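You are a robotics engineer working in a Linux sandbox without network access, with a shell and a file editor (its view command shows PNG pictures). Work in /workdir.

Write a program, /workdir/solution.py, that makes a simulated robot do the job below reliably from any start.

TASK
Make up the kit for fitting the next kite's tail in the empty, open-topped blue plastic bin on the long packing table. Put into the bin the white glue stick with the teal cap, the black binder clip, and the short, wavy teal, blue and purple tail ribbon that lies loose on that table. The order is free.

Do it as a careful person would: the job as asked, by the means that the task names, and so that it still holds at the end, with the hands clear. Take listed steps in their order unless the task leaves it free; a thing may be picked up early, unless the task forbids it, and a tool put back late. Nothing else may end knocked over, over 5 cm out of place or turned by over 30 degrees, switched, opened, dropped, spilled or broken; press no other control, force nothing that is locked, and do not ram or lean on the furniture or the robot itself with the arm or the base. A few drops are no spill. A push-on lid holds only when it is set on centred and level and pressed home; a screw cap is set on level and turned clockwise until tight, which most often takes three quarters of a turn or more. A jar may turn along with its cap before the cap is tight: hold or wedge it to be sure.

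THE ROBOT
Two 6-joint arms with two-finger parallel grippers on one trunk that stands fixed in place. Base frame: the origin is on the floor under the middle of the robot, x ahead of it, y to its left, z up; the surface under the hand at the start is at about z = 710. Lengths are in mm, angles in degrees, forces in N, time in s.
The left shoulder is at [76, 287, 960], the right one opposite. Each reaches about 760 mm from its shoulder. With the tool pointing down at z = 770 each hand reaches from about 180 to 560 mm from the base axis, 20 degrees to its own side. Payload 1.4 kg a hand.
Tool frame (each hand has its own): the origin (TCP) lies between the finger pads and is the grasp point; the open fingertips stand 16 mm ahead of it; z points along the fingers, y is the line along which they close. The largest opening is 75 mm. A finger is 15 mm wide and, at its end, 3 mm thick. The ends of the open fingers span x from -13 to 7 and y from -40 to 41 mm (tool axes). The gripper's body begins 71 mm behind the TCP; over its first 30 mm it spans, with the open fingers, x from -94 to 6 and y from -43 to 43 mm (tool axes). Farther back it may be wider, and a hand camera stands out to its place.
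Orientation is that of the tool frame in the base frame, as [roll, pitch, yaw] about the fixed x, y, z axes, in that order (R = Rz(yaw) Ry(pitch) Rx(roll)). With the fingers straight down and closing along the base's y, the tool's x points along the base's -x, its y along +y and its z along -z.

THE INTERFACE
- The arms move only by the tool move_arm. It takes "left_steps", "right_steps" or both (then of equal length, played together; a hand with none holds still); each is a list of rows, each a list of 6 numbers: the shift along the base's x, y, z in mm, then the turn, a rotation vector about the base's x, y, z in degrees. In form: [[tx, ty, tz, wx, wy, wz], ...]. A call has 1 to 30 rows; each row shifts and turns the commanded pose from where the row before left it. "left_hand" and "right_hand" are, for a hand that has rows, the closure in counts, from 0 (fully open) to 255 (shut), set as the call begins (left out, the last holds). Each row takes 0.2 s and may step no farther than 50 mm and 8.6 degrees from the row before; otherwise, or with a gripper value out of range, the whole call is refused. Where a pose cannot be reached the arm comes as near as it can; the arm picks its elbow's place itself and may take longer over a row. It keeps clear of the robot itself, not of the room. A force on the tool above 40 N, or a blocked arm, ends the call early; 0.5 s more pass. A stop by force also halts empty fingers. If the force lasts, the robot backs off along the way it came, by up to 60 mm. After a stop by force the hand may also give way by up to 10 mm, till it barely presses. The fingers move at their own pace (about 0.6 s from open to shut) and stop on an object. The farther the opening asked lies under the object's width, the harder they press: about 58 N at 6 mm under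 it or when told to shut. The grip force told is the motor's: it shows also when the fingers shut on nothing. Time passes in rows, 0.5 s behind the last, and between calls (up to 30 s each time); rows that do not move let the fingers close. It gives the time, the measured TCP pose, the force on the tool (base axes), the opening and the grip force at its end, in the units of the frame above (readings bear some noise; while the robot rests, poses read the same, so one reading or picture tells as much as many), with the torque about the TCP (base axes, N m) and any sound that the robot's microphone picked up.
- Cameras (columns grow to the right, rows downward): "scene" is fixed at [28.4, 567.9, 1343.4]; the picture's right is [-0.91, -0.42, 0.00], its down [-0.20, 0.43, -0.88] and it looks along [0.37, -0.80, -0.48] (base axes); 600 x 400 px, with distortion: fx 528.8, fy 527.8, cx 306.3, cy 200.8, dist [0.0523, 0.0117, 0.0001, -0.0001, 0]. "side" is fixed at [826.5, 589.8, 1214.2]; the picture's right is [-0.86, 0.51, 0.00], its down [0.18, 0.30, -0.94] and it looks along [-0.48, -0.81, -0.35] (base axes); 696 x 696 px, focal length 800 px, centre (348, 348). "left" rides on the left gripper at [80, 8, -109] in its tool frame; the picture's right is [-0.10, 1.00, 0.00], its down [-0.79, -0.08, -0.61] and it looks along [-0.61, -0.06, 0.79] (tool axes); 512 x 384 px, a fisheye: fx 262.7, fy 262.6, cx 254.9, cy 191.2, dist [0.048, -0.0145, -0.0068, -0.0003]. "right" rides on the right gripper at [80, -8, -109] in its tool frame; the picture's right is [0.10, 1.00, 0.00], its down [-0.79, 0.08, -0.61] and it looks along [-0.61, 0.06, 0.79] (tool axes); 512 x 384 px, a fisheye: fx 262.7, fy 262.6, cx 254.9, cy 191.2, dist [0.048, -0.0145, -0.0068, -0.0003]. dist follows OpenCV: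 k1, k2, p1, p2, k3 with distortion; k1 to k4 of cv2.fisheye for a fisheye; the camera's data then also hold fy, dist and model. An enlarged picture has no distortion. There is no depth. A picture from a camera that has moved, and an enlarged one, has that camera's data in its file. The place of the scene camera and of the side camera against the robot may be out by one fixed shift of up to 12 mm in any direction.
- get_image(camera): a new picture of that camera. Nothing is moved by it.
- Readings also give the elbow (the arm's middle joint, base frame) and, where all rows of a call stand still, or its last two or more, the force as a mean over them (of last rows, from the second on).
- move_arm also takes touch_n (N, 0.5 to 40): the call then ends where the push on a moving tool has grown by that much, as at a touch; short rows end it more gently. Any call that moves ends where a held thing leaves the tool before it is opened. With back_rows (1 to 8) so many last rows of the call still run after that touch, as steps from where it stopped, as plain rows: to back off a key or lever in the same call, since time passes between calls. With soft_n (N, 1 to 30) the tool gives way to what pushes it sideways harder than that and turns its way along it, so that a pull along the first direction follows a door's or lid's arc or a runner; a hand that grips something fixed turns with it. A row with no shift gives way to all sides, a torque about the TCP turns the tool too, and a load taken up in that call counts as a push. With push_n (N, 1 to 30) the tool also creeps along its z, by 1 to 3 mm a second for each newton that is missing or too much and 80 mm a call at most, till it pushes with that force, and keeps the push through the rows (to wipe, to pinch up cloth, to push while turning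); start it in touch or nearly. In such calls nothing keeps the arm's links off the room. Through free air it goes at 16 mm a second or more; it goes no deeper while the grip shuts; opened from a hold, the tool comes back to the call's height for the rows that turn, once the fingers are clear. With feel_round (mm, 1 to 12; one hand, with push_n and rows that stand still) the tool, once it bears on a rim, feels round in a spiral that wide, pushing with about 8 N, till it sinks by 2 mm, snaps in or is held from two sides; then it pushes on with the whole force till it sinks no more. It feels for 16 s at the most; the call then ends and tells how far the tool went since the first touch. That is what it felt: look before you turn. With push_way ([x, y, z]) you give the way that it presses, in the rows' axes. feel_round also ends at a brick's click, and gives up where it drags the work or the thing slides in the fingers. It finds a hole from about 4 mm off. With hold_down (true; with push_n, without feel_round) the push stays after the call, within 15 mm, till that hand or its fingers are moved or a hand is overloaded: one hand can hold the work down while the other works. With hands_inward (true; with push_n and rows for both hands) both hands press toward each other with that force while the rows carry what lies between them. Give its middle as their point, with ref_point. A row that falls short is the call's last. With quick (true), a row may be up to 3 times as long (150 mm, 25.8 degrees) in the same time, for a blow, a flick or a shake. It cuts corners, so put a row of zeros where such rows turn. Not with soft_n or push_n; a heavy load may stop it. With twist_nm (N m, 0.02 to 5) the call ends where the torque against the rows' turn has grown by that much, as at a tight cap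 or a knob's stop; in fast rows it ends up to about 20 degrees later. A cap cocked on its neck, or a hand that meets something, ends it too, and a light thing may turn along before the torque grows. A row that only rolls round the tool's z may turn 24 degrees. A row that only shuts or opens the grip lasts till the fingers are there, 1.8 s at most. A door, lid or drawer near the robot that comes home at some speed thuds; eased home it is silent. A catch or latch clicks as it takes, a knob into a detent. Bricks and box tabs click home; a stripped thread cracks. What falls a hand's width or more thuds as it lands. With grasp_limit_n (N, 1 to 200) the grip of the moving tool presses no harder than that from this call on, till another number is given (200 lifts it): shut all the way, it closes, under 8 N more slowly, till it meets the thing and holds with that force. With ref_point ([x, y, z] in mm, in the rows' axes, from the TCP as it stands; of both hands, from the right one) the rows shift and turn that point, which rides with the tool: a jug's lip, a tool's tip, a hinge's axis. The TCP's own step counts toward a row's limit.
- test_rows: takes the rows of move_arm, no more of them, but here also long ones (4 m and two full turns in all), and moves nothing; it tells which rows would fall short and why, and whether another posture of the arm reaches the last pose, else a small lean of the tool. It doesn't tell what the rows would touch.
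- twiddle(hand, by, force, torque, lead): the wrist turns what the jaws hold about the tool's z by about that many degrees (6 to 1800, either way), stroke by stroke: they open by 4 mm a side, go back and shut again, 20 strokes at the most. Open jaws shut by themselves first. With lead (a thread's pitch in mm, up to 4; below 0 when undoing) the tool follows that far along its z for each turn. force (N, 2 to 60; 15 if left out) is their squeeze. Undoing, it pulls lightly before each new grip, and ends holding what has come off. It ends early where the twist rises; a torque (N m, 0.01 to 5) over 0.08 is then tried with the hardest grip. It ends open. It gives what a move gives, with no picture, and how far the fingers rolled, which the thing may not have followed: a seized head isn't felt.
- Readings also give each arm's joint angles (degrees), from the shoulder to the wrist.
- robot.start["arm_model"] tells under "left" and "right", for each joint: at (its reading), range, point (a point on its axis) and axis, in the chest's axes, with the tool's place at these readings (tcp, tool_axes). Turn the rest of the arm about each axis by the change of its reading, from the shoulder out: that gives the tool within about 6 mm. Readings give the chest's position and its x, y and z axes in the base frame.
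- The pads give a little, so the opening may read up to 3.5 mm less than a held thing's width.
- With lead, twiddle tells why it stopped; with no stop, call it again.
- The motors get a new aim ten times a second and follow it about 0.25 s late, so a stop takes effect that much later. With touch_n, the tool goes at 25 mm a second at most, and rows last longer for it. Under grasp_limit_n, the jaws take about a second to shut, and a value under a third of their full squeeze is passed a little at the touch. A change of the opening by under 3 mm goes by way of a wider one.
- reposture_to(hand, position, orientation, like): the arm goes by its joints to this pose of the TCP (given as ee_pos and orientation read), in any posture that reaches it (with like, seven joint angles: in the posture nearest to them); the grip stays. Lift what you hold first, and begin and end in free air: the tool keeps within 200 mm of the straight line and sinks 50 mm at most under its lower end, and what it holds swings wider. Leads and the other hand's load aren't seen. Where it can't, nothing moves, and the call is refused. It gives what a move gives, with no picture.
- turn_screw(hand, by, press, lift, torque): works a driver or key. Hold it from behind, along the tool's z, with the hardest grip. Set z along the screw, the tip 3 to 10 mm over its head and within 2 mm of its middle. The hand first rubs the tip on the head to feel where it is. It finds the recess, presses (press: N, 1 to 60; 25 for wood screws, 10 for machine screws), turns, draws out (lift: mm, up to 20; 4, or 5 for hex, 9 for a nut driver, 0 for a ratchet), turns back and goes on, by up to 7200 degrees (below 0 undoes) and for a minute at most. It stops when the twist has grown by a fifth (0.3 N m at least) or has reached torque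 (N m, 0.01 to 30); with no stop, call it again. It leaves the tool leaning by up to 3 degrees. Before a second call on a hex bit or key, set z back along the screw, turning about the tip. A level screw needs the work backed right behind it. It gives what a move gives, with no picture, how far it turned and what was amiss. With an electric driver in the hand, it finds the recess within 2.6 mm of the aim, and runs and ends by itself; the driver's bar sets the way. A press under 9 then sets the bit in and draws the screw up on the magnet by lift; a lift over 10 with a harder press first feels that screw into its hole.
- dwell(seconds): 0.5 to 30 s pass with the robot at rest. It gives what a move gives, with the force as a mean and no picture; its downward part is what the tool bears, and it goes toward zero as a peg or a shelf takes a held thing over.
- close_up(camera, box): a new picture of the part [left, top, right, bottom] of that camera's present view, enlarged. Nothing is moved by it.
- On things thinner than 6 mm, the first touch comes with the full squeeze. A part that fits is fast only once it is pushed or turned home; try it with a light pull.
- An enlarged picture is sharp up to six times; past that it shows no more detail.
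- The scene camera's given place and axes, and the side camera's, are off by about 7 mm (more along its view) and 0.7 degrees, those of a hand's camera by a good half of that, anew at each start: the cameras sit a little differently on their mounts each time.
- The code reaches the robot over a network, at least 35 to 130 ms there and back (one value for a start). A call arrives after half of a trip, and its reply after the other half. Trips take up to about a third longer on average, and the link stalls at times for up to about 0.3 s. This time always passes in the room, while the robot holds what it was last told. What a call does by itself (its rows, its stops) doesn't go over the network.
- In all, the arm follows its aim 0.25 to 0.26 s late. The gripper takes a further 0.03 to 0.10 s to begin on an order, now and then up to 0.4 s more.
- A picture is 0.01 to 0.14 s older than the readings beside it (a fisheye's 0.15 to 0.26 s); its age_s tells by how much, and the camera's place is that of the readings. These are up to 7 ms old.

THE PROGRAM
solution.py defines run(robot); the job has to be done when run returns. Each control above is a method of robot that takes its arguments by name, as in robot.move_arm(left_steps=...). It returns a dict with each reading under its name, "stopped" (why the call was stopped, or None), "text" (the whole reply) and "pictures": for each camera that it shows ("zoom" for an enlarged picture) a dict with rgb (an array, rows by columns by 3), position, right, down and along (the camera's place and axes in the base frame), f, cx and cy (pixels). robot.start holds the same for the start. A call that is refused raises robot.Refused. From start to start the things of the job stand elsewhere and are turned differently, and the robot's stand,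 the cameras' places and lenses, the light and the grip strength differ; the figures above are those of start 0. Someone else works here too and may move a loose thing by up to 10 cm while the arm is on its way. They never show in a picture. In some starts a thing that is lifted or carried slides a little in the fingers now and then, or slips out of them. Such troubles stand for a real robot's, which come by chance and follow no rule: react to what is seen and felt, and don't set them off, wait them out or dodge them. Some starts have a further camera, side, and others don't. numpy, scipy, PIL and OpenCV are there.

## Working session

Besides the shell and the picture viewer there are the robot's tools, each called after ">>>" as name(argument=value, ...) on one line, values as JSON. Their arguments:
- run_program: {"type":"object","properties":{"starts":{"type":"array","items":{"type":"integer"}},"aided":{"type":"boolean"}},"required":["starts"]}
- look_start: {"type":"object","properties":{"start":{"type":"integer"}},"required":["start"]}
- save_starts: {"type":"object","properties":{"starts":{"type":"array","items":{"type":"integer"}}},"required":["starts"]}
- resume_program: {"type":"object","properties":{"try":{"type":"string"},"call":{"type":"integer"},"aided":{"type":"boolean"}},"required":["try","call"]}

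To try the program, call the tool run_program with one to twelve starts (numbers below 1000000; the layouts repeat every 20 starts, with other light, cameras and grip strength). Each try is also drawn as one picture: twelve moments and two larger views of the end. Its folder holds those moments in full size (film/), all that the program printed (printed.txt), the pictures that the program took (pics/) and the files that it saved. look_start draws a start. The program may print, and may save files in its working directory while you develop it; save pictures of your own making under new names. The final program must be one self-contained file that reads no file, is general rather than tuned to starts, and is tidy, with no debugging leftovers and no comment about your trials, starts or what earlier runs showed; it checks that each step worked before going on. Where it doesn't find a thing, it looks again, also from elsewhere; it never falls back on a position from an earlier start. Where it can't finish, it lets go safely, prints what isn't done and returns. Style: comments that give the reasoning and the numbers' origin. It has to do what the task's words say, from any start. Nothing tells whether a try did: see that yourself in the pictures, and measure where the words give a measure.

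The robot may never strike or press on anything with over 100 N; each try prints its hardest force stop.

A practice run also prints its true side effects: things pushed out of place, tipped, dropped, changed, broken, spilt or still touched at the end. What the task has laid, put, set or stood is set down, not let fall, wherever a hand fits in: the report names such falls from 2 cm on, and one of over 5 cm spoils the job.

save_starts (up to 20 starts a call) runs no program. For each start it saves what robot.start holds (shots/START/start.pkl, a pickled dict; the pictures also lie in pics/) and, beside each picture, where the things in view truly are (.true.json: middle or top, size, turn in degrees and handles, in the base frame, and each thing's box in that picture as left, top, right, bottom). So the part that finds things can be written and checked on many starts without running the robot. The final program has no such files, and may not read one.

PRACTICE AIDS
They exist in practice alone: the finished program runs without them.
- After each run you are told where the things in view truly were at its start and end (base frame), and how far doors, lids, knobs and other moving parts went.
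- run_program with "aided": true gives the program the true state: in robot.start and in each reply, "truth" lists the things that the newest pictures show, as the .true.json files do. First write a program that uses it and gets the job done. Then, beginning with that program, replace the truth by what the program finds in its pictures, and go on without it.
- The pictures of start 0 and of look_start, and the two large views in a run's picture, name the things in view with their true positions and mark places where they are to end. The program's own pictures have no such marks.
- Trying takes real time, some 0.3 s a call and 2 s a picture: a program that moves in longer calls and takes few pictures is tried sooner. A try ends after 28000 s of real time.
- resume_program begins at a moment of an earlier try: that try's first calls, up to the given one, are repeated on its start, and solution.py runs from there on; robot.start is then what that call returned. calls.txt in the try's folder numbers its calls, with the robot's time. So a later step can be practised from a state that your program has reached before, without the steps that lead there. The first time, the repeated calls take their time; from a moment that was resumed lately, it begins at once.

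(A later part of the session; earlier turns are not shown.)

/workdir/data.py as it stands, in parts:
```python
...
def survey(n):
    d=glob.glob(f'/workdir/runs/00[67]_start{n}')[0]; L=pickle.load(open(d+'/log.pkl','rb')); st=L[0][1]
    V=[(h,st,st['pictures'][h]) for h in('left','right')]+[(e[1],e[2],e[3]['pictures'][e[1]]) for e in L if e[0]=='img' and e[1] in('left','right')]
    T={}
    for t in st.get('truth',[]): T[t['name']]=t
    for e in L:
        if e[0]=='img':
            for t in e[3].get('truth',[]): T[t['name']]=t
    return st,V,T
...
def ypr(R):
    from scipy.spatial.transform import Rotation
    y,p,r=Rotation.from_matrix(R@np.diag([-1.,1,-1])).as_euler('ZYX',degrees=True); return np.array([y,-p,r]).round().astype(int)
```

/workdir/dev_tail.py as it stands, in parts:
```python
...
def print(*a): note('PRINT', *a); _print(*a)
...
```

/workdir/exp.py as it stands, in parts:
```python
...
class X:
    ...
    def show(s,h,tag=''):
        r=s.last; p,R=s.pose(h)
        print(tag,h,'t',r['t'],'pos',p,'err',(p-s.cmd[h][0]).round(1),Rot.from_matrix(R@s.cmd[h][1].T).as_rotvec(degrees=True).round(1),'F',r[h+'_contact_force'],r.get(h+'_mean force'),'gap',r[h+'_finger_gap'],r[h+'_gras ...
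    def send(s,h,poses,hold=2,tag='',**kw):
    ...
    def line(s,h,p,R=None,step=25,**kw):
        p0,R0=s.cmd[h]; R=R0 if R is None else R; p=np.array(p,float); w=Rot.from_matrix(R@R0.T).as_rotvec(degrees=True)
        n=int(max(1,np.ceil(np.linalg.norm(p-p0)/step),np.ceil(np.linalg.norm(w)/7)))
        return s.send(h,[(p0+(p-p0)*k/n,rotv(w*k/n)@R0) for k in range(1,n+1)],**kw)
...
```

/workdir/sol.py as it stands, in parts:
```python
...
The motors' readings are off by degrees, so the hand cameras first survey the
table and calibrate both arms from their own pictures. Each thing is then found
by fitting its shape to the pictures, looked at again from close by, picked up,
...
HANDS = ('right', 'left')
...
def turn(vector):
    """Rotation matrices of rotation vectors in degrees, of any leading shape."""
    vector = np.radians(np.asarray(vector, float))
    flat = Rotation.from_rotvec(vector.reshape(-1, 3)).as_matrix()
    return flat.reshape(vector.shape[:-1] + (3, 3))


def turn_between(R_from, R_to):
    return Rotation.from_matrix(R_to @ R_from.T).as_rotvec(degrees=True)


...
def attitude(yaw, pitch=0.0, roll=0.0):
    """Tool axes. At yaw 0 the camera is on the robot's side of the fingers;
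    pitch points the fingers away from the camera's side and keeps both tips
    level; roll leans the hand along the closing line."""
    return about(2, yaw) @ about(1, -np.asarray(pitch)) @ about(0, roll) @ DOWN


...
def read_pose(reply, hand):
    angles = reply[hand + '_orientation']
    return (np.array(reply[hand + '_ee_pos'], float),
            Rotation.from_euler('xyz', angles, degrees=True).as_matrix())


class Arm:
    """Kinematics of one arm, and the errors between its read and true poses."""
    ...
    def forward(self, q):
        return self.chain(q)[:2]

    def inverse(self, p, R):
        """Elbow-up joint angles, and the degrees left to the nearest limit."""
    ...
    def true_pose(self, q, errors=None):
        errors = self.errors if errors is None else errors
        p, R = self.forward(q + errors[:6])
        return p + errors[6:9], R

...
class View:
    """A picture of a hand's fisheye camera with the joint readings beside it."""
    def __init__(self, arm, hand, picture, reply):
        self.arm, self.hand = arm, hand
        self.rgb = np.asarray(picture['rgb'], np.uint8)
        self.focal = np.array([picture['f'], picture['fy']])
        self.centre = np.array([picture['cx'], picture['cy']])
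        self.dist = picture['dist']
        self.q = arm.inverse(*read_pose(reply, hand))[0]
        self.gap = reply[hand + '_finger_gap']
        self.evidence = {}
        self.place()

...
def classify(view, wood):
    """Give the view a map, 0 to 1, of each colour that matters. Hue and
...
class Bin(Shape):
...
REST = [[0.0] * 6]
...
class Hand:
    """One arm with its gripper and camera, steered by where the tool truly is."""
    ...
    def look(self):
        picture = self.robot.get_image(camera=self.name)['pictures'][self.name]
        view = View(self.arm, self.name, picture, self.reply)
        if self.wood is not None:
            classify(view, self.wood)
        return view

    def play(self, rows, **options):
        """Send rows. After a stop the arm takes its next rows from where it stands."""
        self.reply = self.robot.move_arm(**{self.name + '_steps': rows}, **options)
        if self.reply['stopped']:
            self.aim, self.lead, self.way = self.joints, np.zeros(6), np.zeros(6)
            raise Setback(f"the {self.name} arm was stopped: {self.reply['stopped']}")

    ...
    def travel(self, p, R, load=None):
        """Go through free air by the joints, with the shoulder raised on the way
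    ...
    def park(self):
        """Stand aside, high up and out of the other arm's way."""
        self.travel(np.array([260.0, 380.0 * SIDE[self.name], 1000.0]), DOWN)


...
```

```bash
cd /workdir && cat runs/009_start0/notes.txt; ls runs/009_start0/pics | tr '\n' ' '
```

```text
[27|p12] calibration 0.35 {'right': 1631, 'left': 1277}
[27|p12] stock [602.1  -2.6 710. ] 4.48 {'glue stick': array([322.3,  23.7, 758.5]), 'binder clip': array([301.1, -76.4, 717. ]), 'ribbon': array([417.2,  47.6, 714. ])}
[27|p12] plan binder clip right [301. -75. 728.][-65.  -0.   0.] 56 21.89
[38|p14] refit [0.74] 0.05
[38|p14] shift [ 2.9 -2.7  0. ]
[51|p15] closed 31.10 [-0.74, 0.03, -0.66]
[62|p17] release 15.08 [592. -44. 741.][ 96.   3. -21.]
[64|p18] bin [0.74] [0.74] [ 1.4 -3.5  0. ] 31.10
[86|p18] down 31.10 [-1.6 -0.8 -4. ]
[106|p21] plan ribbon left [427.  91. 727.][ 79. -10.   0.] 44 25.44
[117|p23] shift [0.3, -0.06, 0.0]
[124|p24] closed 1.50 [ 2.7 -0.4 -2.1]
[133|p26] release 14.70 [609.  35. 748.][-89.   4.  29.]
[136|p27] bin [0.9] [0.9] [0.5 1.9 0. ] 1.20
[169|p27] PRINT Looking again: something holds the left hand back
[196|p39] stock [601.6  -1.9 710. ] 4.39 {'glue stick': array([322.6,  23.7, 758.5]), 'binder clip': array([690. ,  87.4, 717. ])}
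[196|p39] plan glue stick right [320.  26. 790.][-50.  28.  -0.] 62 29.87
[207|p41] refit [0.91, 0.91] 0.00
[207|p41] shift [-0.3 -1.2  0. ]
[226|p42] closed 24.00 [0.6 3.7 0.8]
[244|p44] release 21.68 [562.  -5. 793.][ 4. 28.  1.]
[248|p45] bin [0.9] [0.9] [ 8.  -2.1  0. ] 23.90
[263|p45] down 23.90 [ 1.2 -0.6 -0.2]
[283|p48] PRINT Looking again: no way was found to take what is left
[309|p60] stock [601.8  -2.2 710. ] 4.41 {'binder clip': array([691.2,  91.3, 717. ])}
[309|p60] PRINT Looking again: no way was found to take what is left
[340|p72] stock [601.7  -2.2 710. ] 4.54 {'binder clip': array([692. ,  86.9, 717. ])}
[340|p72] PRINT Looking again: no way was found to take what is left
[372|p84] stock [602.4  -2.7 710. ] 4.42 {'binder clip': array([692. ,  88.6, 717. ])}
[372|p84] PRINT Looking again: no way was found to take what is left
[398|p96] stock [601.6  -2.1 710. ] 4.37 {'binder clip': array([688.2,  88. , 717. ])}
[426|p108] cpu 100.26
000_left.json 000_left.png 000_right.json 000_right.png 000_scene.json 000_scene.png 000_side.json 000_side.png 003_right.json 003_right.png 006_right.json 006_right.png 008_right.json 008_right.png 010_right.json 010_right.png 013_right.json 013_right.png 015_right.json 015_right.png 019_left.json 019_left.png 022_left.json 022_left.png 024_left.json 024_left.png 026_left.json 026_left.png 029_left.json 029_left.png 031_left.json 031_left.png 038_right.json 038_right.png 047_right.json 047_right.png 061_right.json 061_right.png 066_right.json 066_right.png 075_right.json 075_right.png 078_right.json 078_right.png 104_right.json 104_right.png 112_right.json 112_right.png 123_right.json 123_right.png 130_left.json 130_left.png 139_left.json 139_left.png 145_left.json 145_left.png 149_left.json 149_left.png 156_left.json 156_left.png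 160_left.json 160_left.png 199_right.json 199_right.png 201_right.json 201_right.png 204_right.json 204_right.png 206_right.json 206_right.png 209_right.json 209_right.png 211_right.json 211_right.png 214_left.json 214_left.png 216_left.json 216_left.png 219_left.json 219_left.png 221_left.json 221_left.png 223_left.json 223_left.png 225_left.json 225_left.png 230_right.json 230_right.png 238_right.json 238_right.png 257_right.json 257_right.png 263_right.json 263_right.png 278_right.json 278_right.png 282_right.json 282_right.png 299_right.json 299_right.png 306_right.json 306_right.png 317_right.json 317_right.png 321_right.json 321_right.png 323_right.json 323_right.png 325_right.json 325_right.png 327_right.json 327_right.png 330_right.json 330_right.png 332_right.json 332_right.png 335_left.json 335_left.png 337_left.json 337_left.png 339_left.json 339_left.png 341_left.json 341_left.png 343_left.json 343_left.png 345_left.json 345_left.png 350_right.json 350_right.png 353_right.json 353_right.png 355_right.json 355_right.png 357_right.json 357_right.png 360_right.json 360_right.png 363_right.json 363_right.png 368_left.json 368_left.png 370_left.json 370_left.png 372_left.json 372_left.png 374_left.json 374_left.png 376_left.json 376_left.png 378_left.json 378_left.png 383_right.json 383_right.png 386_right.json 386_right.png 390_right.json 390_right.png 392_right.json 392_right.png 394_right.json 394_right.png 398_right.json 398_right.png 401_left.json 401_left.png 403_left.json 403_left.png 405_left.json 405_left.png 407_left.json 407_left.png 410_left.json 410_left.png 412_left.json 412_left.png 416_right.json 416_right.png 418_right.json 418_right.png 420_right.json 420_right.png 423_right.json 423_right.png 425_right.json 425_right.png 427_right.json 427_right.png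 430_left.json 430_left.png 432_left.json 432_left.png 434_left.json 434_left.png 436_left.json 436_left.png 438_left.json 438_left.png 440_left.json 440_left.png 445_right.json 445_right.png 447_right.json 447_right.png 449_right.json 449_right.png 451_right.json 451_right.png 454_right.json 454_right.png 456_right.json 456_right.png 459_left.json 459_left.png 461_left.json 461_left.png 463_left.json 463_left.png 465_left.json 465_left.png 467_left.json 467_left.png 470_left.json 470_left.png 
```

View /workdir/runs/009_start0/film.png

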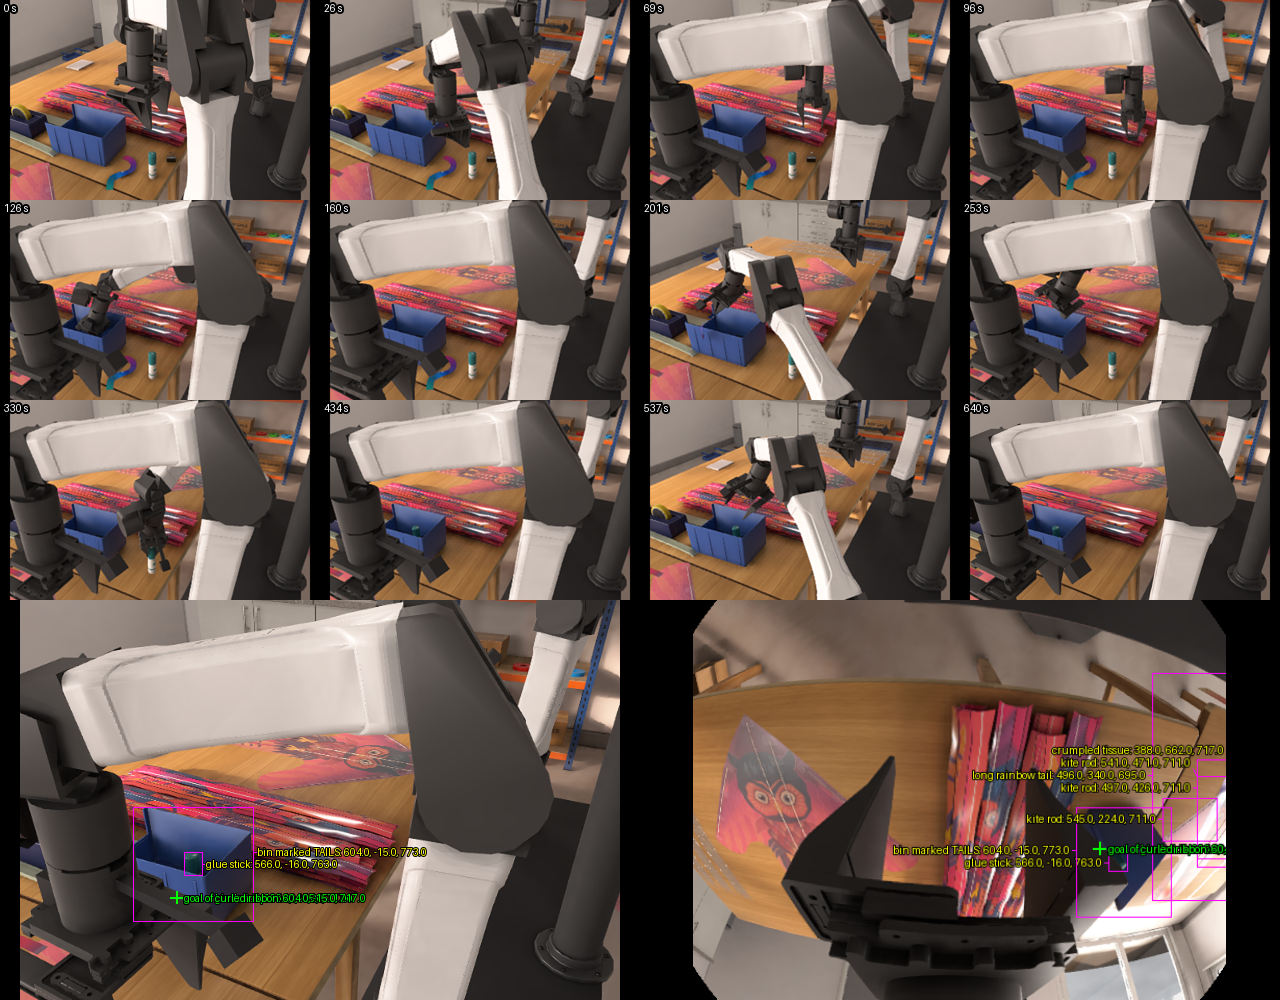

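```bash
cd /workdir && cat > lg.py <<'E'
import pickle,glob,sys,numpy as np
from sol import *
from data import ypr
np.set_printoptions(precision=1,suppress=True,linewidth=220)
def rundir(tag): 
    return sorted(glob.glob(f'/workdir/runs/{tag}' if '_' in str(tag) else f'/workdir/runs/*_start{tag}'))[-1]
class Run:
    def __init__(s,tag):
        s.dir=rundir(tag); D=pickle.load(open(s.dir+'/log.pkl','rb')); s.D=D; s.log=D['log']; s.start=s.log[0][2]
        s.arms={h:Arm(s.start,h) for h in HANDS}
        for h in HANDS: s.arms[h].errors=D['errors'][h]
        s.calls=[e for e in s.log if e[0]!='note']; s.bin=D['bin'] and Bin(*D['bin']); s.pics=[None]; last=s.start
        for k,e in enumerate(s.calls):
            if e[0]=='move_arm': last=e[2]
            if e[0]=='get_image': s.pics.append((k,e[1]['camera'],e[2],last))
    def view(s,i):
        k,h,r,last=s.pics[i]; v=View(s.arms[h],h,r['pictures'][h],last); classify(v,s.D['wood'][h]); v.truth={t['name']:t for t in r.get('truth',[])}; return v
    def show(s,a,b):
        aim={h:list(read_pose(s.start,h)) for h in HANDS}; k=-1
        for e in s.log:
            if e[0]=='note':
                if a<=k<=b: print('   ',e[1])
                continue
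            k+=1
            if e[0]=='move_arm':
                h='left' if 'left_steps' in e[1] else 'right'; rows=e[1][h+'_steps']; r=e[2]
                for row in rows: aim[h]=[aim[h][0]+row[:3],turn(row[3:])@aim[h][1]]
                p,R=read_pose(r,h); q,m=s.arms[h].inverse(p,R); tp,tR=s.arms[h].true_pose(q)
                if a<=k<=b: print(k,h[0],len(rows),'t',r['t'],tp,ypr(tR),'lag',p-aim[h][0],turn_between(aim[h][1],R),'m %.0f'%m,'F',np.round(r[h+'_contact_force']),'gap',r[h+'_finger_gap'],r['stopped'] or '',[l[:200] for l in r['text'].split('\n') if not l.startswith(('left_','right_','t:','chest')) and 'joints allow' not in l and 'rows' not in l[:22]] or '')
            elif a<=k<=b: print(k,e[0],e[1])
    def sheet(s,idx,out,cols=3,scale=1.0):
        ims=[]
        for i in idx:
            k,h,r,_=s.pics[i]; im=np.ascontiguousarray(np.array(r['pictures'][h]['rgb'],np.uint8)[...,::-1]); im=cv2.resize(im,None,fx=scale,fy=scale,interpolation=cv2.INTER_AREA if scale<1 else cv2.INTER_CUBIC)
            cv2.putText(im,f'p{i} c{k} {h}',(3,14),0,0.5,(0,255,255),1); ims.append(im)
        while len(ims)%cols: ims.append(0*ims[0])
        cv2.imwrite(out,np.vstack([np.hstack(ims[i:i+cols]) for i in range(0,len(ims),cols)]))
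if __name__=='__main__':
    r=Run(sys.argv[1])
    if sys.argv[2]=='p': r.sheet(list(map(int,sys.argv[3:])),'view/s.png')
    else: r.show(int(sys.argv[2]),int(sys.argv[3]))
E
python3 lg.py 0 134 170; python3 lg.py 0 p 13 14 15 17 18 19 20 21 23
```

```text
134 l 7 t 190.3 [426.9  93.  942.1] [ 80 -10   0] lag [-1.  -0.6 -7.9] [0.2 1.  0.2] m 19 F [ 1. -0. -2.] gap 1.5  
135 l 29 t 196.9 [605.   29.5 955.1] [-91  12  35] lag [-0.  -1.6  5.4] [-0.8 -0.2  0.5] m 9 F [-12.   8.  -3.] gap 1.2  
136 get_image {'camera': 'left'}
    [136|p27] bin [0.9] [0.9] [0.5 1.9 0. ] 1.20
137 l 3 t 198.3 [606.   32.6 941.6] [-90  11  34] lag [-0.1 -3.6  6.8] [-0.7 -0.6 -0.3] m 8 F [-3.  1.  0.] gap 1.2  
138 l 3 t 199.5 [602.9  35.5 913. ] [-90  10  31] lag [-1.  -0.8 -6.9] [0.4 0.7 0.4] m 11 F [ 8. -6.  2.] gap 1.2  
139 l 5 t 201.1 [605.2  34.4 884.5] [-89   9  31] lag [-0.1 -1.2  0.2] [-0.1 -0.  -0.3] m 12 F [-3.  2. -1.] gap 1.2  
140 l 2 t 202.1 [604.6  31.2 893.4] [-90   9  31] lag [ 0.8  1.4 -5.8] [0.3 0.5 0.4] m 11 F [-4.  2. -2.] gap 1.2  
141 l 5 t 203.7 [605.1  33.4 867.5] [-87   9  30] lag [ 2.  -2.7  7.8] [-0.6 -0.4 -0.2] m 8 F [-2.  1.  1.] gap 1.2  
142 l 3 t 204.8 [613.1  31.5 857.7] [-85   9  32] lag [2.7 0.8 6.2] [-0.5 -0.1 -0. ] m 7 F [-1.  1. -1.] gap 1.2  
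143 l 2 t 205.8 [605.   33.6 844.8] [-85   7  30] lag [3.4 0.9 1.6] [-0.5 -0.1  0. ] m 8 F [-0.  0. -1.] gap 1.2  
144 l 4 t 207.2 [605.1  30.1 822.4] [-85   7  30] lag [0.9 1.  6.4] [-0.4 -0.1 -0. ] m 10 F [-9.  6.  1.] gap 1.2  
145 l 4 t 208.6 [602.4  38.4 796. ] [-86   3  28] lag [ 0.4 -2.7  5. ] [-0.9 -0.2  0.4] m 9 F [-6.  4.  1.] gap 1.2  
146 l 4 t 210.0 [604.   35.6 776.8] [-87   3  28] lag [ 1.3 -3.2  7.2] [-0.3 -0.7  0.4] m 7 F [-6.  4.  2.] gap 1.2  
147 l 2 t 211.0 [604.3  35.8 776.3] [-87   4  28] lag [ 0.7 -2.2  1. ] [ 0.3 -0.1 -0.2] m 7 F [ 2. -2. -1.] gap 1.2  
148 l 2 t 212.0 [597.5  40.7 760.6] [-87   3  26] lag [ -4.4  -0.3 -11. ] [0.3 1.2 0.1] m 10 F [ 4. -4. -2.] gap 1.2  
149 l 2 t 213.4 [599.7  39.7 766.7] [-87   3  27] lag [-2.2 -1.3 -4.8] [0.1 0.8 0.1] m 9 F [-3.  2. -0.] gap 44.6  
150 l 4 t 214.8 [602.2  34.4 785.7] [-87   4  29] lag [-2.1  0.2 -9.8] [ 0.5  1.2 -0.1] m 9 F [ 8. -5. -2.] gap 44.6  
151 l 2 t 215.8 [601.4  37.6 782.1] [-87   3  28] lag [ -3.4  -1.6 -11.4] [ 0.4  1.2 -0. ] m 11 F [ 8. -5. -2.] gap 44.6  
152 l 4 t 217.2 [604.4  35.4 811. ] [-86   5  29] lag [ -2.8   1.1 -13.4] [ 1.3  1.2 -0.5] m 9 F [ 1. -0. -2.] gap 44.6  
153 l 2 t 218.2 [603.5  35.3 802.4] [-86   5  29] lag [3.4 0.  5.3] [-0.5 -0.5 -0.3] m 11 F [ 2. -2.  1.] gap 44.6  
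154 l 2 t 219.2 [606.1  31.3 818.7] [-86   5  30] lag [ 1.8 -1.   3.1] [-0.5 -0.   0.1] m 8 F [-6.  4. -0.] gap 44.6  
155 l 3 t 220.4 [602.1  35.8 823.1] [-86   6  29] lag [ -1.9   0.5 -10.9] [ 0.7  0.9 -0.2] m 11 F [12. -9. -1.] gap 44.6  
156 l 2 t 221.4 [603.   32.6 831.3] [-86   7  30] lag [ -2.1   1.4 -11.5] [ 0.7  1.3 -0.5] m 11 F [ 8. -6. -0.] gap 44.6  
157 l 4 t 222.8 [603.3  34.4 854.1] [-86   8  30] lag [ -2.   -1.9 -11.2] [0.6 0.6 0.1] m 10 F [ 1. -1. -1.] gap 44.6  
158 l 4 t 224.2 [606.8  35.4 888.7] [-88   9  31] lag [-1.5 -3.2 -4.8] [0.6 0.3 0.1] m 7 F [-1.  0. -1.] gap 44.6  
159 l 2 t 225.2 [607.3  36.4 885.9] [-87  10  30] lag [-0.7 -3.1 -4.8] [ 0.5  0.2 -0.1] m 8 F [-4.  3. -1.] gap 44.6  
160 l 2 t 226.2 [603.3  35.4 871.1] [-88   9  29] lag [ 1.2 -2.7  4.9] [-0.8 -0.4  0.2] m 10 F [ 3. -1.  1.] gap 44.6  
161 l 5 t 227.8 [603.3  32.4 899.4] [-90   9  31] lag [ -1.4   1.4 -12.1] [0.7 0.9 0.5] m 10 F [-0. -0. -2.] gap 44.6  
162 l 2 t 228.8 [604.4  30.4 906.2] [-90  10  32] lag [-0.3  0.6 -9.1] [ 0.8  0.6 -0. ] m 10 F [-2.  2. -1.] gap 44.6  
163 l 2 t 229.8 [601.3  33.2 911.8] [-90  10  31] lag [ -1.3  -0.7 -11.7] [0.9 1.  0. ] m 8 F [ 8. -5.  0.] gap 44.6  
164 l 2 t 230.7 [603.   32.  923.1] [-91  10  32] lag [-1.7 -3.9 -8.8] [0.6 0.7 0.1] m 8 F [ 0.  0. -0.] gap 44.6  
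165 l 2 t 231.7 [604.2  35.  925.2] [-90  10  32] lag [ -1.1  -3.6 -11.2] [0.9 0.9 0.2] m 8 F [ 3. -3. -1.] gap 44.6  
166 l 4 t 233.1 [602.6  31.8 952.7] [-91  11  35] lag [  1.5  -0.6 -10.1] [0.6 1.2 0.4] m 10 F [ 6. -3.  0.] gap 44.6  
167 l 2 t 234.3 [602.2  32.4 954.1] [-91  11  35] lag [ 1.1  0.1 -8.6] [0.6 0.9 0.3] m 11 F [ 8. -4.  1.] gap 75.1  
168 l 19 t 238.7 [247.2 376.8 997.8] [ 0 -1  0] lag [1.3 1.2 0.3] [ 0.3  0.2 -0.8] m 11 F [2. 0. 1.] gap 75.1  
169 l 2 t 239.7 [258.8 377.  998.6] [1 0 0] lag [-3.2 -0.9 -0.2] [ 0.   0.5 -0.3] m 11 F [-3. -0. -1.] gap 75.1  
    [169|p27] PRINT Looking again: something holds the left hand back
170 r 10 t 242.3 [ 303.1 -129.   956.3] [0 1 1] lag [-3.1 -2.4  1.7] [0.3 0.2 0.3] m 18 F [-3. -2. -1.] gap 75.0  
```

View /workdir/view/s.png

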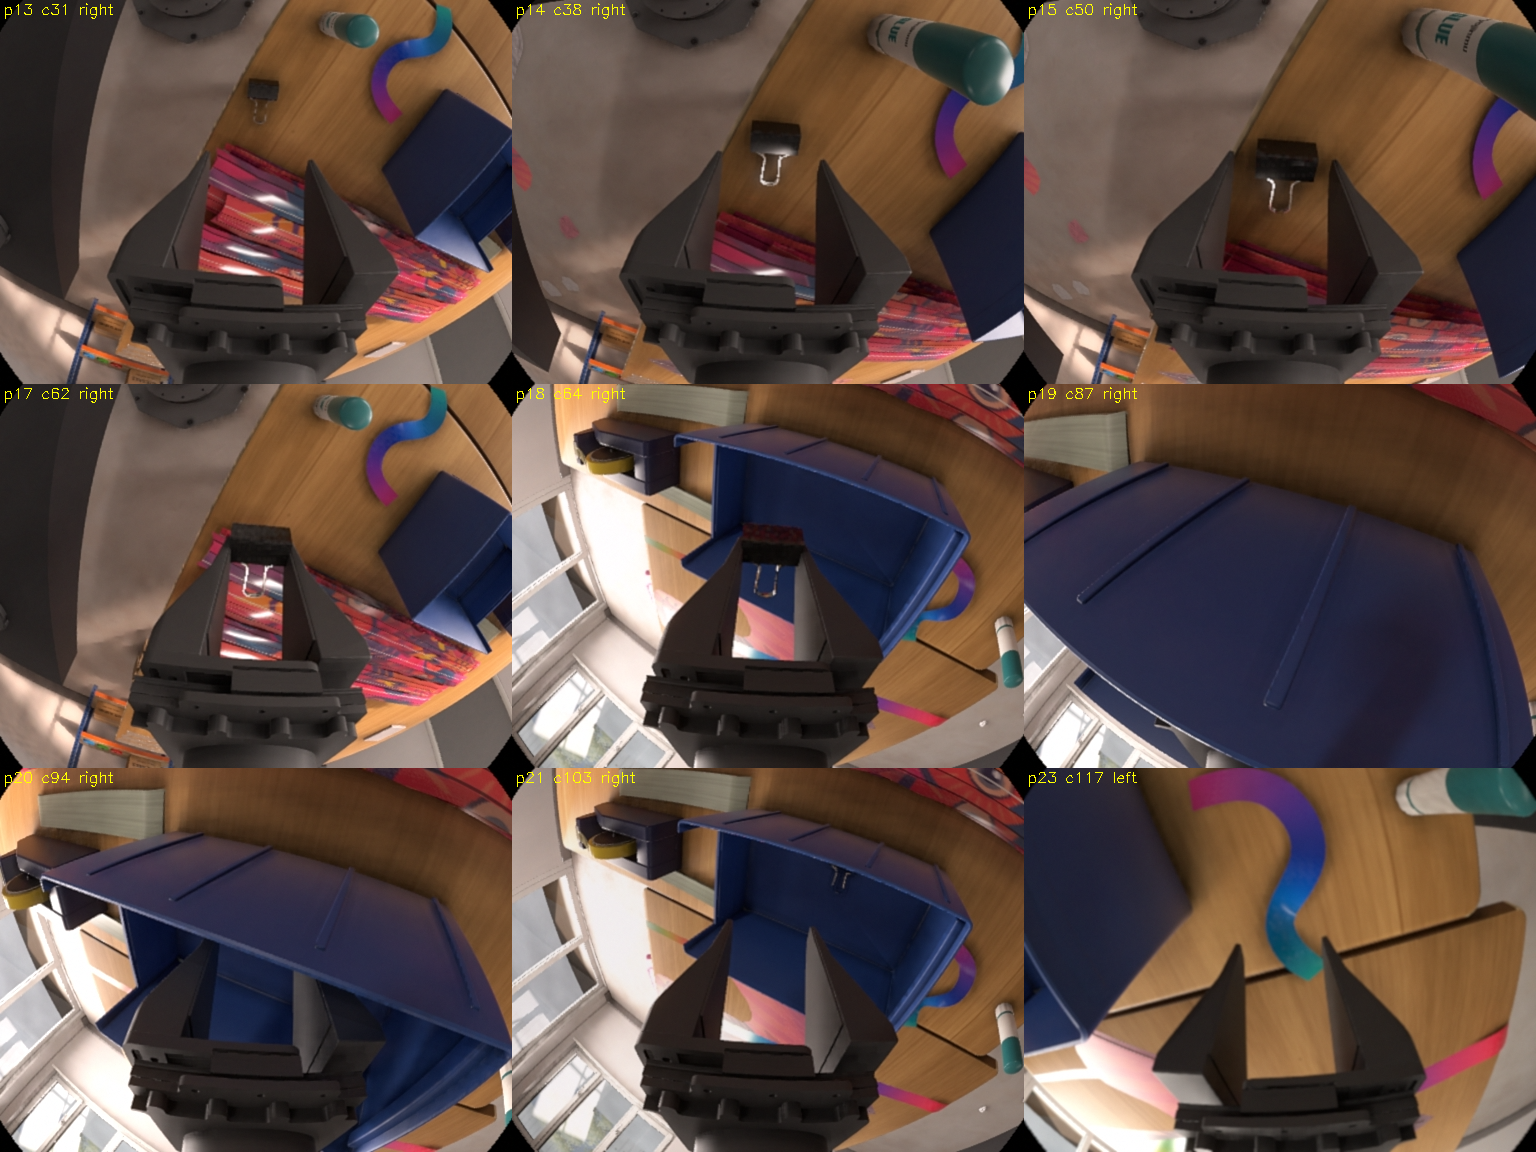

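```bash
cd /workdir && cat > t16.py <<'E'
from lg import *
np.set_printoptions(precision=2,suppress=True,linewidth=220,formatter={'float':lambda v:f'{v:6.2f}'})
s=Run(sys.argv[1]); a,b=int(sys.argv[2]),int(sys.argv[3])
aim={h:list(read_pose(s.start,h)) for h in HANDS}; lq={h:s.arms[h].inverse(*aim[h])[0] for h in HANDS}; la=dict(lq)
for k,e in enumerate(s.calls):
    if e[0]=='move_arm':
        h='left' if 'left_steps' in e[1] else 'right'; rows=e[1][h+'_steps']; r=e[2]
        for row in rows: aim[h]=[aim[h][0]+row[:3],turn(row[3:])@aim[h][1]]
        q=s.arms[h].inverse(*read_pose(r,h))[0]; qa=s.arms[h].inverse(*aim[h])[0]
        if a<=k<=b: print(k,h[0],len(rows),'dcmd',qa-la[h],'dq',q-lq[h],'lag',q-qa)
        lq[h],la[h]=q,qa
E
python3 t16.py 0 135 167; python3 t16.py 0 32 50
```

```text
135 l 29 dcmd [ 12.55  27.14 -39.74 -20.78  18.68 -157.81] dq [ 12.52  26.52 -41.70 -19.59  18.68 -157.37] lag [  0.07   0.16  -1.38   0.75  -0.09   0.78]
137 l 3 dcmd [ -0.38   2.07  -1.34   1.10   0.43   0.92] dq [ -0.24   1.46  -0.26   0.19   0.25   0.26] lag [  0.21  -0.45  -0.31  -0.17  -0.27   0.11]
138 l 3 dcmd [ -0.39  -0.41   3.53  -2.14  -1.97  -0.89] dq [ -0.41   1.12   3.01  -1.39  -1.34  -0.50] lag [  0.19   1.08  -0.84   0.59   0.36   0.51]
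139 l 5 dcmd [  0.54   4.05  -0.19  -1.75   2.31   1.61] dq [  0.40   2.98   0.58  -2.37   1.74   0.97] lag [  0.05   0.01  -0.06  -0.04  -0.21  -0.13]
140 l 2 dcmd [  0.40  -1.20  -0.70   0.79  -0.60  -0.60] dq [  0.22  -0.21  -1.49   1.27  -0.26  -0.20] lag [ -0.13   1.00  -0.85   0.44   0.13   0.27]
141 l 5 dcmd [ -0.29   4.47  -0.93  -0.24   0.97   2.10] dq [ -0.14   3.87  -2.45   0.65   0.51   1.79] lag [  0.02   0.41  -2.37   1.33  -0.34  -0.04]
142 l 3 dcmd [  0.69   2.38  -1.68  -2.41   2.77   1.82] dq [  0.34   2.19  -1.06  -2.63   2.60   1.78] lag [ -0.32   0.22  -1.75   1.11  -0.50  -0.08]
143 l 2 dcmd [  0.34   0.19   0.70   1.53   0.17   0.04] dq [  0.31   0.51   1.11   0.82   0.26   0.01] lag [ -0.35   0.53  -1.33   0.40  -0.41  -0.11]
144 l 4 dcmd [  0.20   2.90   0.51  -3.39   0.24   0.15] dq [  0.35   1.75   1.63  -3.22   0.32   0.21] lag [ -0.20  -0.62  -0.22   0.57  -0.33  -0.04]
145 l 4 dcmd [ -0.50   3.03  -0.88   1.05   0.90  -2.76] dq [ -0.21   3.35  -1.18   0.79   0.91  -2.02] lag [  0.09  -0.29  -0.52   0.30  -0.32   0.70]
146 l 4 dcmd [ -0.18   2.79  -1.18  -1.22  -1.43  -0.63] dq [ -0.00   3.04  -1.95  -0.83  -0.70  -0.73] lag [  0.26  -0.04  -1.30   0.70   0.41   0.59]
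147 l 2 dcmd [ -0.05  -0.93   0.70  -0.50  -0.10   0.98] dq [ -0.10   0.06  -0.09  -0.02  -0.22   0.23] lag [  0.22   0.95  -2.08   1.18   0.28  -0.16]
148 l 2 dcmd [  0.05  -0.31   1.63  -0.87   0.70  -0.60] dq [  0.01   0.06   3.08  -1.46   0.18  -0.03] lag [  0.18   1.31  -0.63   0.59  -0.24   0.41]
149 l 2 dcmd [  0.00   0.00   0.00   0.00   0.00   0.00] dq [ -0.02  -0.07  -1.12   0.75   0.06  -0.01] lag [  0.16   1.24  -1.75   1.34  -0.17   0.40]
150 l 4 dcmd [  0.58  -2.66   0.65  -0.12   0.80   0.84] dq [  0.45  -2.05   0.42  -0.05   0.69   0.49] lag [  0.03   1.85  -1.99   1.41  -0.27   0.05]
151 l 2 dcmd [ -0.40  -0.54   1.55  -0.82  -0.02  -0.60] dq [ -0.18  -0.52   1.86  -1.14   0.07  -0.27] lag [  0.24   1.87  -1.68   1.08  -0.18   0.38]
152 l 4 dcmd [ -0.06  -2.40  -2.10   2.70  -1.02   1.76] dq [ -0.16  -2.48  -1.44   2.46  -0.60   0.85] lag [  0.14   1.79  -1.02   0.84   0.24  -0.52]
153 l 2 dcmd [  0.43   2.44   0.58  -0.54   0.60   0.24] dq [  0.05   0.35   1.24  -1.49   0.04   0.36] lag [ -0.24  -0.31  -0.36  -0.11  -0.31  -0.40]
154 l 2 dcmd [  0.05  -1.20  -1.28   1.04   0.02  -0.84] dq [  0.20  -0.37  -2.65   2.10   0.02  -0.23] lag [ -0.10   0.52  -1.73   0.95  -0.30   0.21]
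155 l 3 dcmd [ -0.65  -3.19   2.06   0.17  -1.48   1.06] dq [ -0.48  -2.42   3.31  -0.49  -1.14   0.64] lag [  0.08   1.30  -0.48   0.29   0.04  -0.20]
156 l 2 dcmd [  0.40  -0.78   0.05  -0.50   0.60   0.60] dq [  0.22  -0.84   0.10  -0.25   0.09   0.37] lag [ -0.10   1.24  -0.43   0.55  -0.47  -0.43]
157 l 4 dcmd [ -0.84  -1.97  -1.58   3.55  -1.96  -1.64] dq [ -0.41  -1.97  -1.34   2.82  -1.10  -0.87] lag [  0.34   1.25  -0.19  -0.19   0.38   0.34]
158 l 4 dcmd [ -0.75  -2.45  -1.32   2.06  -1.80  -1.16] dq [ -0.62  -2.33  -2.88   3.30  -1.58  -1.25] lag [  0.47   1.36  -1.74   1.04   0.59   0.25]
159 l 2 dcmd [ -0.14  -0.11   0.70  -0.49  -0.21   0.63] dq [ -0.24  -0.22   0.95  -0.83  -0.44   0.44] lag [  0.37   1.26  -1.49   0.70   0.36   0.06]
160 l 2 dcmd [  0.66   1.93   1.05  -0.39   0.89  -0.60] dq [  0.38   0.67   1.64  -0.91   0.37  -0.16] lag [  0.09  -0.00  -0.89   0.17  -0.15   0.50]
161 l 5 dcmd [  0.35  -4.06  -0.82   0.95  -0.64  -2.07] dq [  0.29  -3.23   0.74   0.45  -0.13  -2.17] lag [  0.04   0.83   0.67  -0.33   0.35   0.39]
162 l 2 dcmd [  0.05  -0.20  -0.40   0.13  -0.05   0.78] dq [  0.06  -0.20  -0.90   0.32  -0.13   0.20] lag [  0.04   0.83   0.17  -0.15   0.27  -0.19]
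163 l 2 dcmd [ -0.38  -0.85  -0.51   1.72  -0.69  -0.35] dq [ -0.24  -0.19  -1.40   2.42  -0.66  -0.09] lag [  0.19   1.49  -0.72   0.55   0.29   0.07]
164 l 2 dcmd [ -0.40  -1.20   0.70  -0.50  -0.60  -0.60] dq [ -0.08  -1.10   0.03  -0.28  -0.38  -0.26] lag [  0.51   1.59  -1.39   0.77   0.51   0.41]
165 l 2 dcmd [ -0.30  -0.95   0.95  -0.46  -0.21  -0.10] dq [ -0.32  -0.28   0.11   0.03  -0.09  -0.06] lag [  0.49   2.26  -2.24   1.26   0.63   0.45]
166 l 4 dcmd [  0.98  -3.65   2.26  -1.43   1.01  -0.07] dq [  0.48  -3.39   1.43  -0.78   0.53  -0.11] lag [ -0.01   2.52  -3.07   1.91   0.15   0.40]
167 l 2 dcmd [  0.00   0.00   0.00   0.00   0.00   0.00] dq [ -0.02  -0.80   1.31  -0.79   0.02  -0.21] lag [ -0.03   1.72  -1.76   1.12   0.17   0.20]
32 r 3 dcmd [  0.40   2.22   2.35  -3.17  -0.60   0.06] dq [  0.11   1.11   1.57  -3.32  -0.18   0.02] lag [ -0.21  -0.53  -0.54   0.40   0.28  -0.19]
33 r 4 dcmd [  0.01   2.32   3.13  -5.47   0.02   0.04] dq [ -0.00   2.57   3.29  -5.86   0.00  -0.00] lag [ -0.22  -0.29  -0.38   0.01   0.26  -0.23]
34 r 3 dcmd [  0.01   2.60   2.30  -4.92   0.02   0.05] dq [  0.21   2.27   2.60  -4.85   0.10   0.11] lag [ -0.02  -0.61  -0.07   0.08   0.33  -0.17]
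35 r 4 dcmd [ -0.42   3.60   1.67  -5.31  -0.08  -0.53] dq [ -0.22   3.80   1.32  -5.12   0.00  -0.02] lag [  0.18  -0.42  -0.42   0.27   0.41   0.35]
36 r 3 dcmd [  0.02   3.49   1.81  -5.35  -0.08  -0.05] dq [  0.07   3.31   2.16  -5.49  -0.10  -0.04] lag [  0.23  -0.60  -0.07   0.13   0.39   0.36]
37 r 2 dcmd [ -0.05   2.17   0.20  -2.39   0.02  -0.01] dq [ -0.06   2.07   0.40  -2.35   0.08   0.04] lag [  0.21  -0.70   0.13   0.17   0.44   0.41]
39 r 2 dcmd [ -0.68   0.22  -0.63   0.47  -0.06  -0.75] dq [ -0.46   0.42  -0.15   0.13  -0.07  -0.57] lag [  0.44  -0.50   0.61  -0.18   0.43   0.59]
40 r 2 dcmd [ -0.22  -1.30  -0.27  -0.50   0.01  -0.18] dq [ -0.38  -0.18  -0.36  -0.39  -0.13  -0.46] lag [  0.28   0.62   0.52  -0.07   0.29   0.31]
41 r 2 dcmd [  0.64  -0.02   0.97   0.50   0.73   0.89] dq [  0.31  -0.15   0.71   0.19   0.26   0.70] lag [ -0.05   0.49   0.26  -0.37  -0.18   0.11]
42 r 2 dcmd [ -0.40   1.22  -0.70   0.12  -0.60  -0.60] dq [ -0.23   0.16  -0.29   0.40  -0.24  -0.64] lag [  0.12  -0.57   0.67  -0.10   0.18   0.07]
43 r 4 dcmd [  0.40   4.18   1.40  -5.53   0.60   0.60] dq [  0.33   3.92   1.13  -5.81   0.34   0.65] lag [  0.05  -0.82   0.40  -0.38  -0.08   0.12]
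44 r 2 dcmd [ -0.40   0.26  -0.70   0.50  -0.60  -0.60] dq [ -0.41   0.56  -0.55   0.75  -0.33  -0.72] lag [  0.04  -0.53   0.55  -0.13   0.18  -0.00]
45 r 2 dcmd [  0.40  -1.43  -0.21  -0.50   0.60   0.60] dq [  0.26  -0.41  -0.06  -0.33   0.14   0.57] lag [ -0.10   0.49   0.70   0.05  -0.28  -0.03]
46 r 3 dcmd [ -0.40   3.42   0.01  -2.17  -0.02  -0.60] dq [ -0.19   2.39  -0.16  -2.38   0.23  -0.49] lag [  0.11  -0.53   0.53  -0.16  -0.03   0.08]
47 r 2 dcmd [  0.40  -1.20   1.05   0.30  -0.58   0.60] dq [  0.23  -0.09   0.49   0.15  -0.31   0.12] lag [ -0.05   0.58  -0.03  -0.31   0.25  -0.39]
48 r 2 dcmd [ -0.40   0.02  -0.70   0.06   0.60   0.09] dq [ -0.09  -0.04  -0.01  -0.09   0.33   0.41] lag [  0.25   0.51   0.65  -0.47  -0.02  -0.07]
49 r 2 dcmd [ -0.05   1.18  -0.31   0.16  -0.60  -0.69] dq [ -0.02   0.11  -0.09  -0.06  -0.20  -0.13] lag [  0.28  -0.55   0.88  -0.69   0.38   0.49]
```

```bash
cd /workdir && cp solution.py keep_solution.py && cat > solution.py <<'E'
import sys; sys.path.insert(0,'/workdir')
from sol import *
np.set_printoptions(precision=1,suppress=True,linewidth=220,formatter={'float':lambda v:f'{v:5.1f}'})
def run(robot):
    out=open('notes.txt','w')
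    H={h:Hand(robot,h) for h in HANDS}
    H['right'].park(); h=H['left']
    for p,R in ((np.array([605.,35,935]),attitude(-88,9,30)),(np.array([380.,80,900]),attitude(20,10,0))):
        h.travel(p,R); aim=h.arm.forward(h.aim)
        for step in ((0,0,-12),(0,0,-12),(0,0,-12),(0,0,-3),(0,0,-3),(0,0,3),(0,0,3),(0,0,3),(0,0,3),(0,0,12),(3,0,0),(-3,0,0),(-3,0,0),(0,3,0),(0,3,0)):
            h.play([list(map(float,step))+[0.,0,0]]+REST); aim=(aim[0]+step,aim[1]); line=[read_pose(h.reply,'left')[0]-aim[0]]; js=[h.reply['left_joint angles']]
            for k in range(3):
                h.play(REST); line.append(read_pose(h.reply,'left')[0]-aim[0]); js.append(h.reply['left_joint angles'])
            print(step,*line,js[0],js[-1],file=out)
        h.aim=h.arm.inverse(*aim)[0]
    out.close()
E
```

```text
(no output)
```

>>> run_program(starts=[0], aided=true)

```text
start 0: the program ran to its end; ended at 114 s after 125 calls; force stops 0; side effects: none; picture: runs/010_start0/film.png
truly, at the start (base frame, mm): glue stick middle [324.0, 16.0, 758.0], turned -91.0 degrees; bin marked TAILS middle [604.0, -15.0, 773.0], turned 93.0 degrees; binder clip middle [308.0, -96.0, 718.0], turned -156.0 degrees; curled ribbon middle [422.0, 39.0, 714.0]; kite rod middle [545.0, 224.0, 711.0]
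truly, at the end (base frame, mm): glue stick middle [324.0, 16.0, 758.0], turned -91.0 degrees; bin marked TAILS middle [604.0, -15.0, 773.0], turned 93.0 degrees; binder clip middle [308.0, -96.0, 718.0], turned -156.0 degrees; curled ribbon middle [422.0, 39.0, 714.0]; kite rod middle [545.0, 224.0, 711.0]; long rainbow tail middle [496.0, 340.0, 695.0]; kite rod middle [497.0, 426.0, 711.0]; packed kite middle [642.0, -180.0, 722.0], turned 90.0 degrees; packed kite middle [645.0, -181.0, 746.0]; packed kite middle [649.0, -179.0, 730.0], turned 90.0 degrees; packed kite middle [654.0, -179.0, 714.0], turned 90.0 degrees; packed kite middle [688.0, -179.0, 738.0], turned 90.0 degrees; kite rod middle [541.0, 471.0, 711.0]
truly, parts that move: tape reel turns from 0 (shut) to 360 (open) degrees: 0 at the start, 0 to 0 on the way, 0 at the end
```

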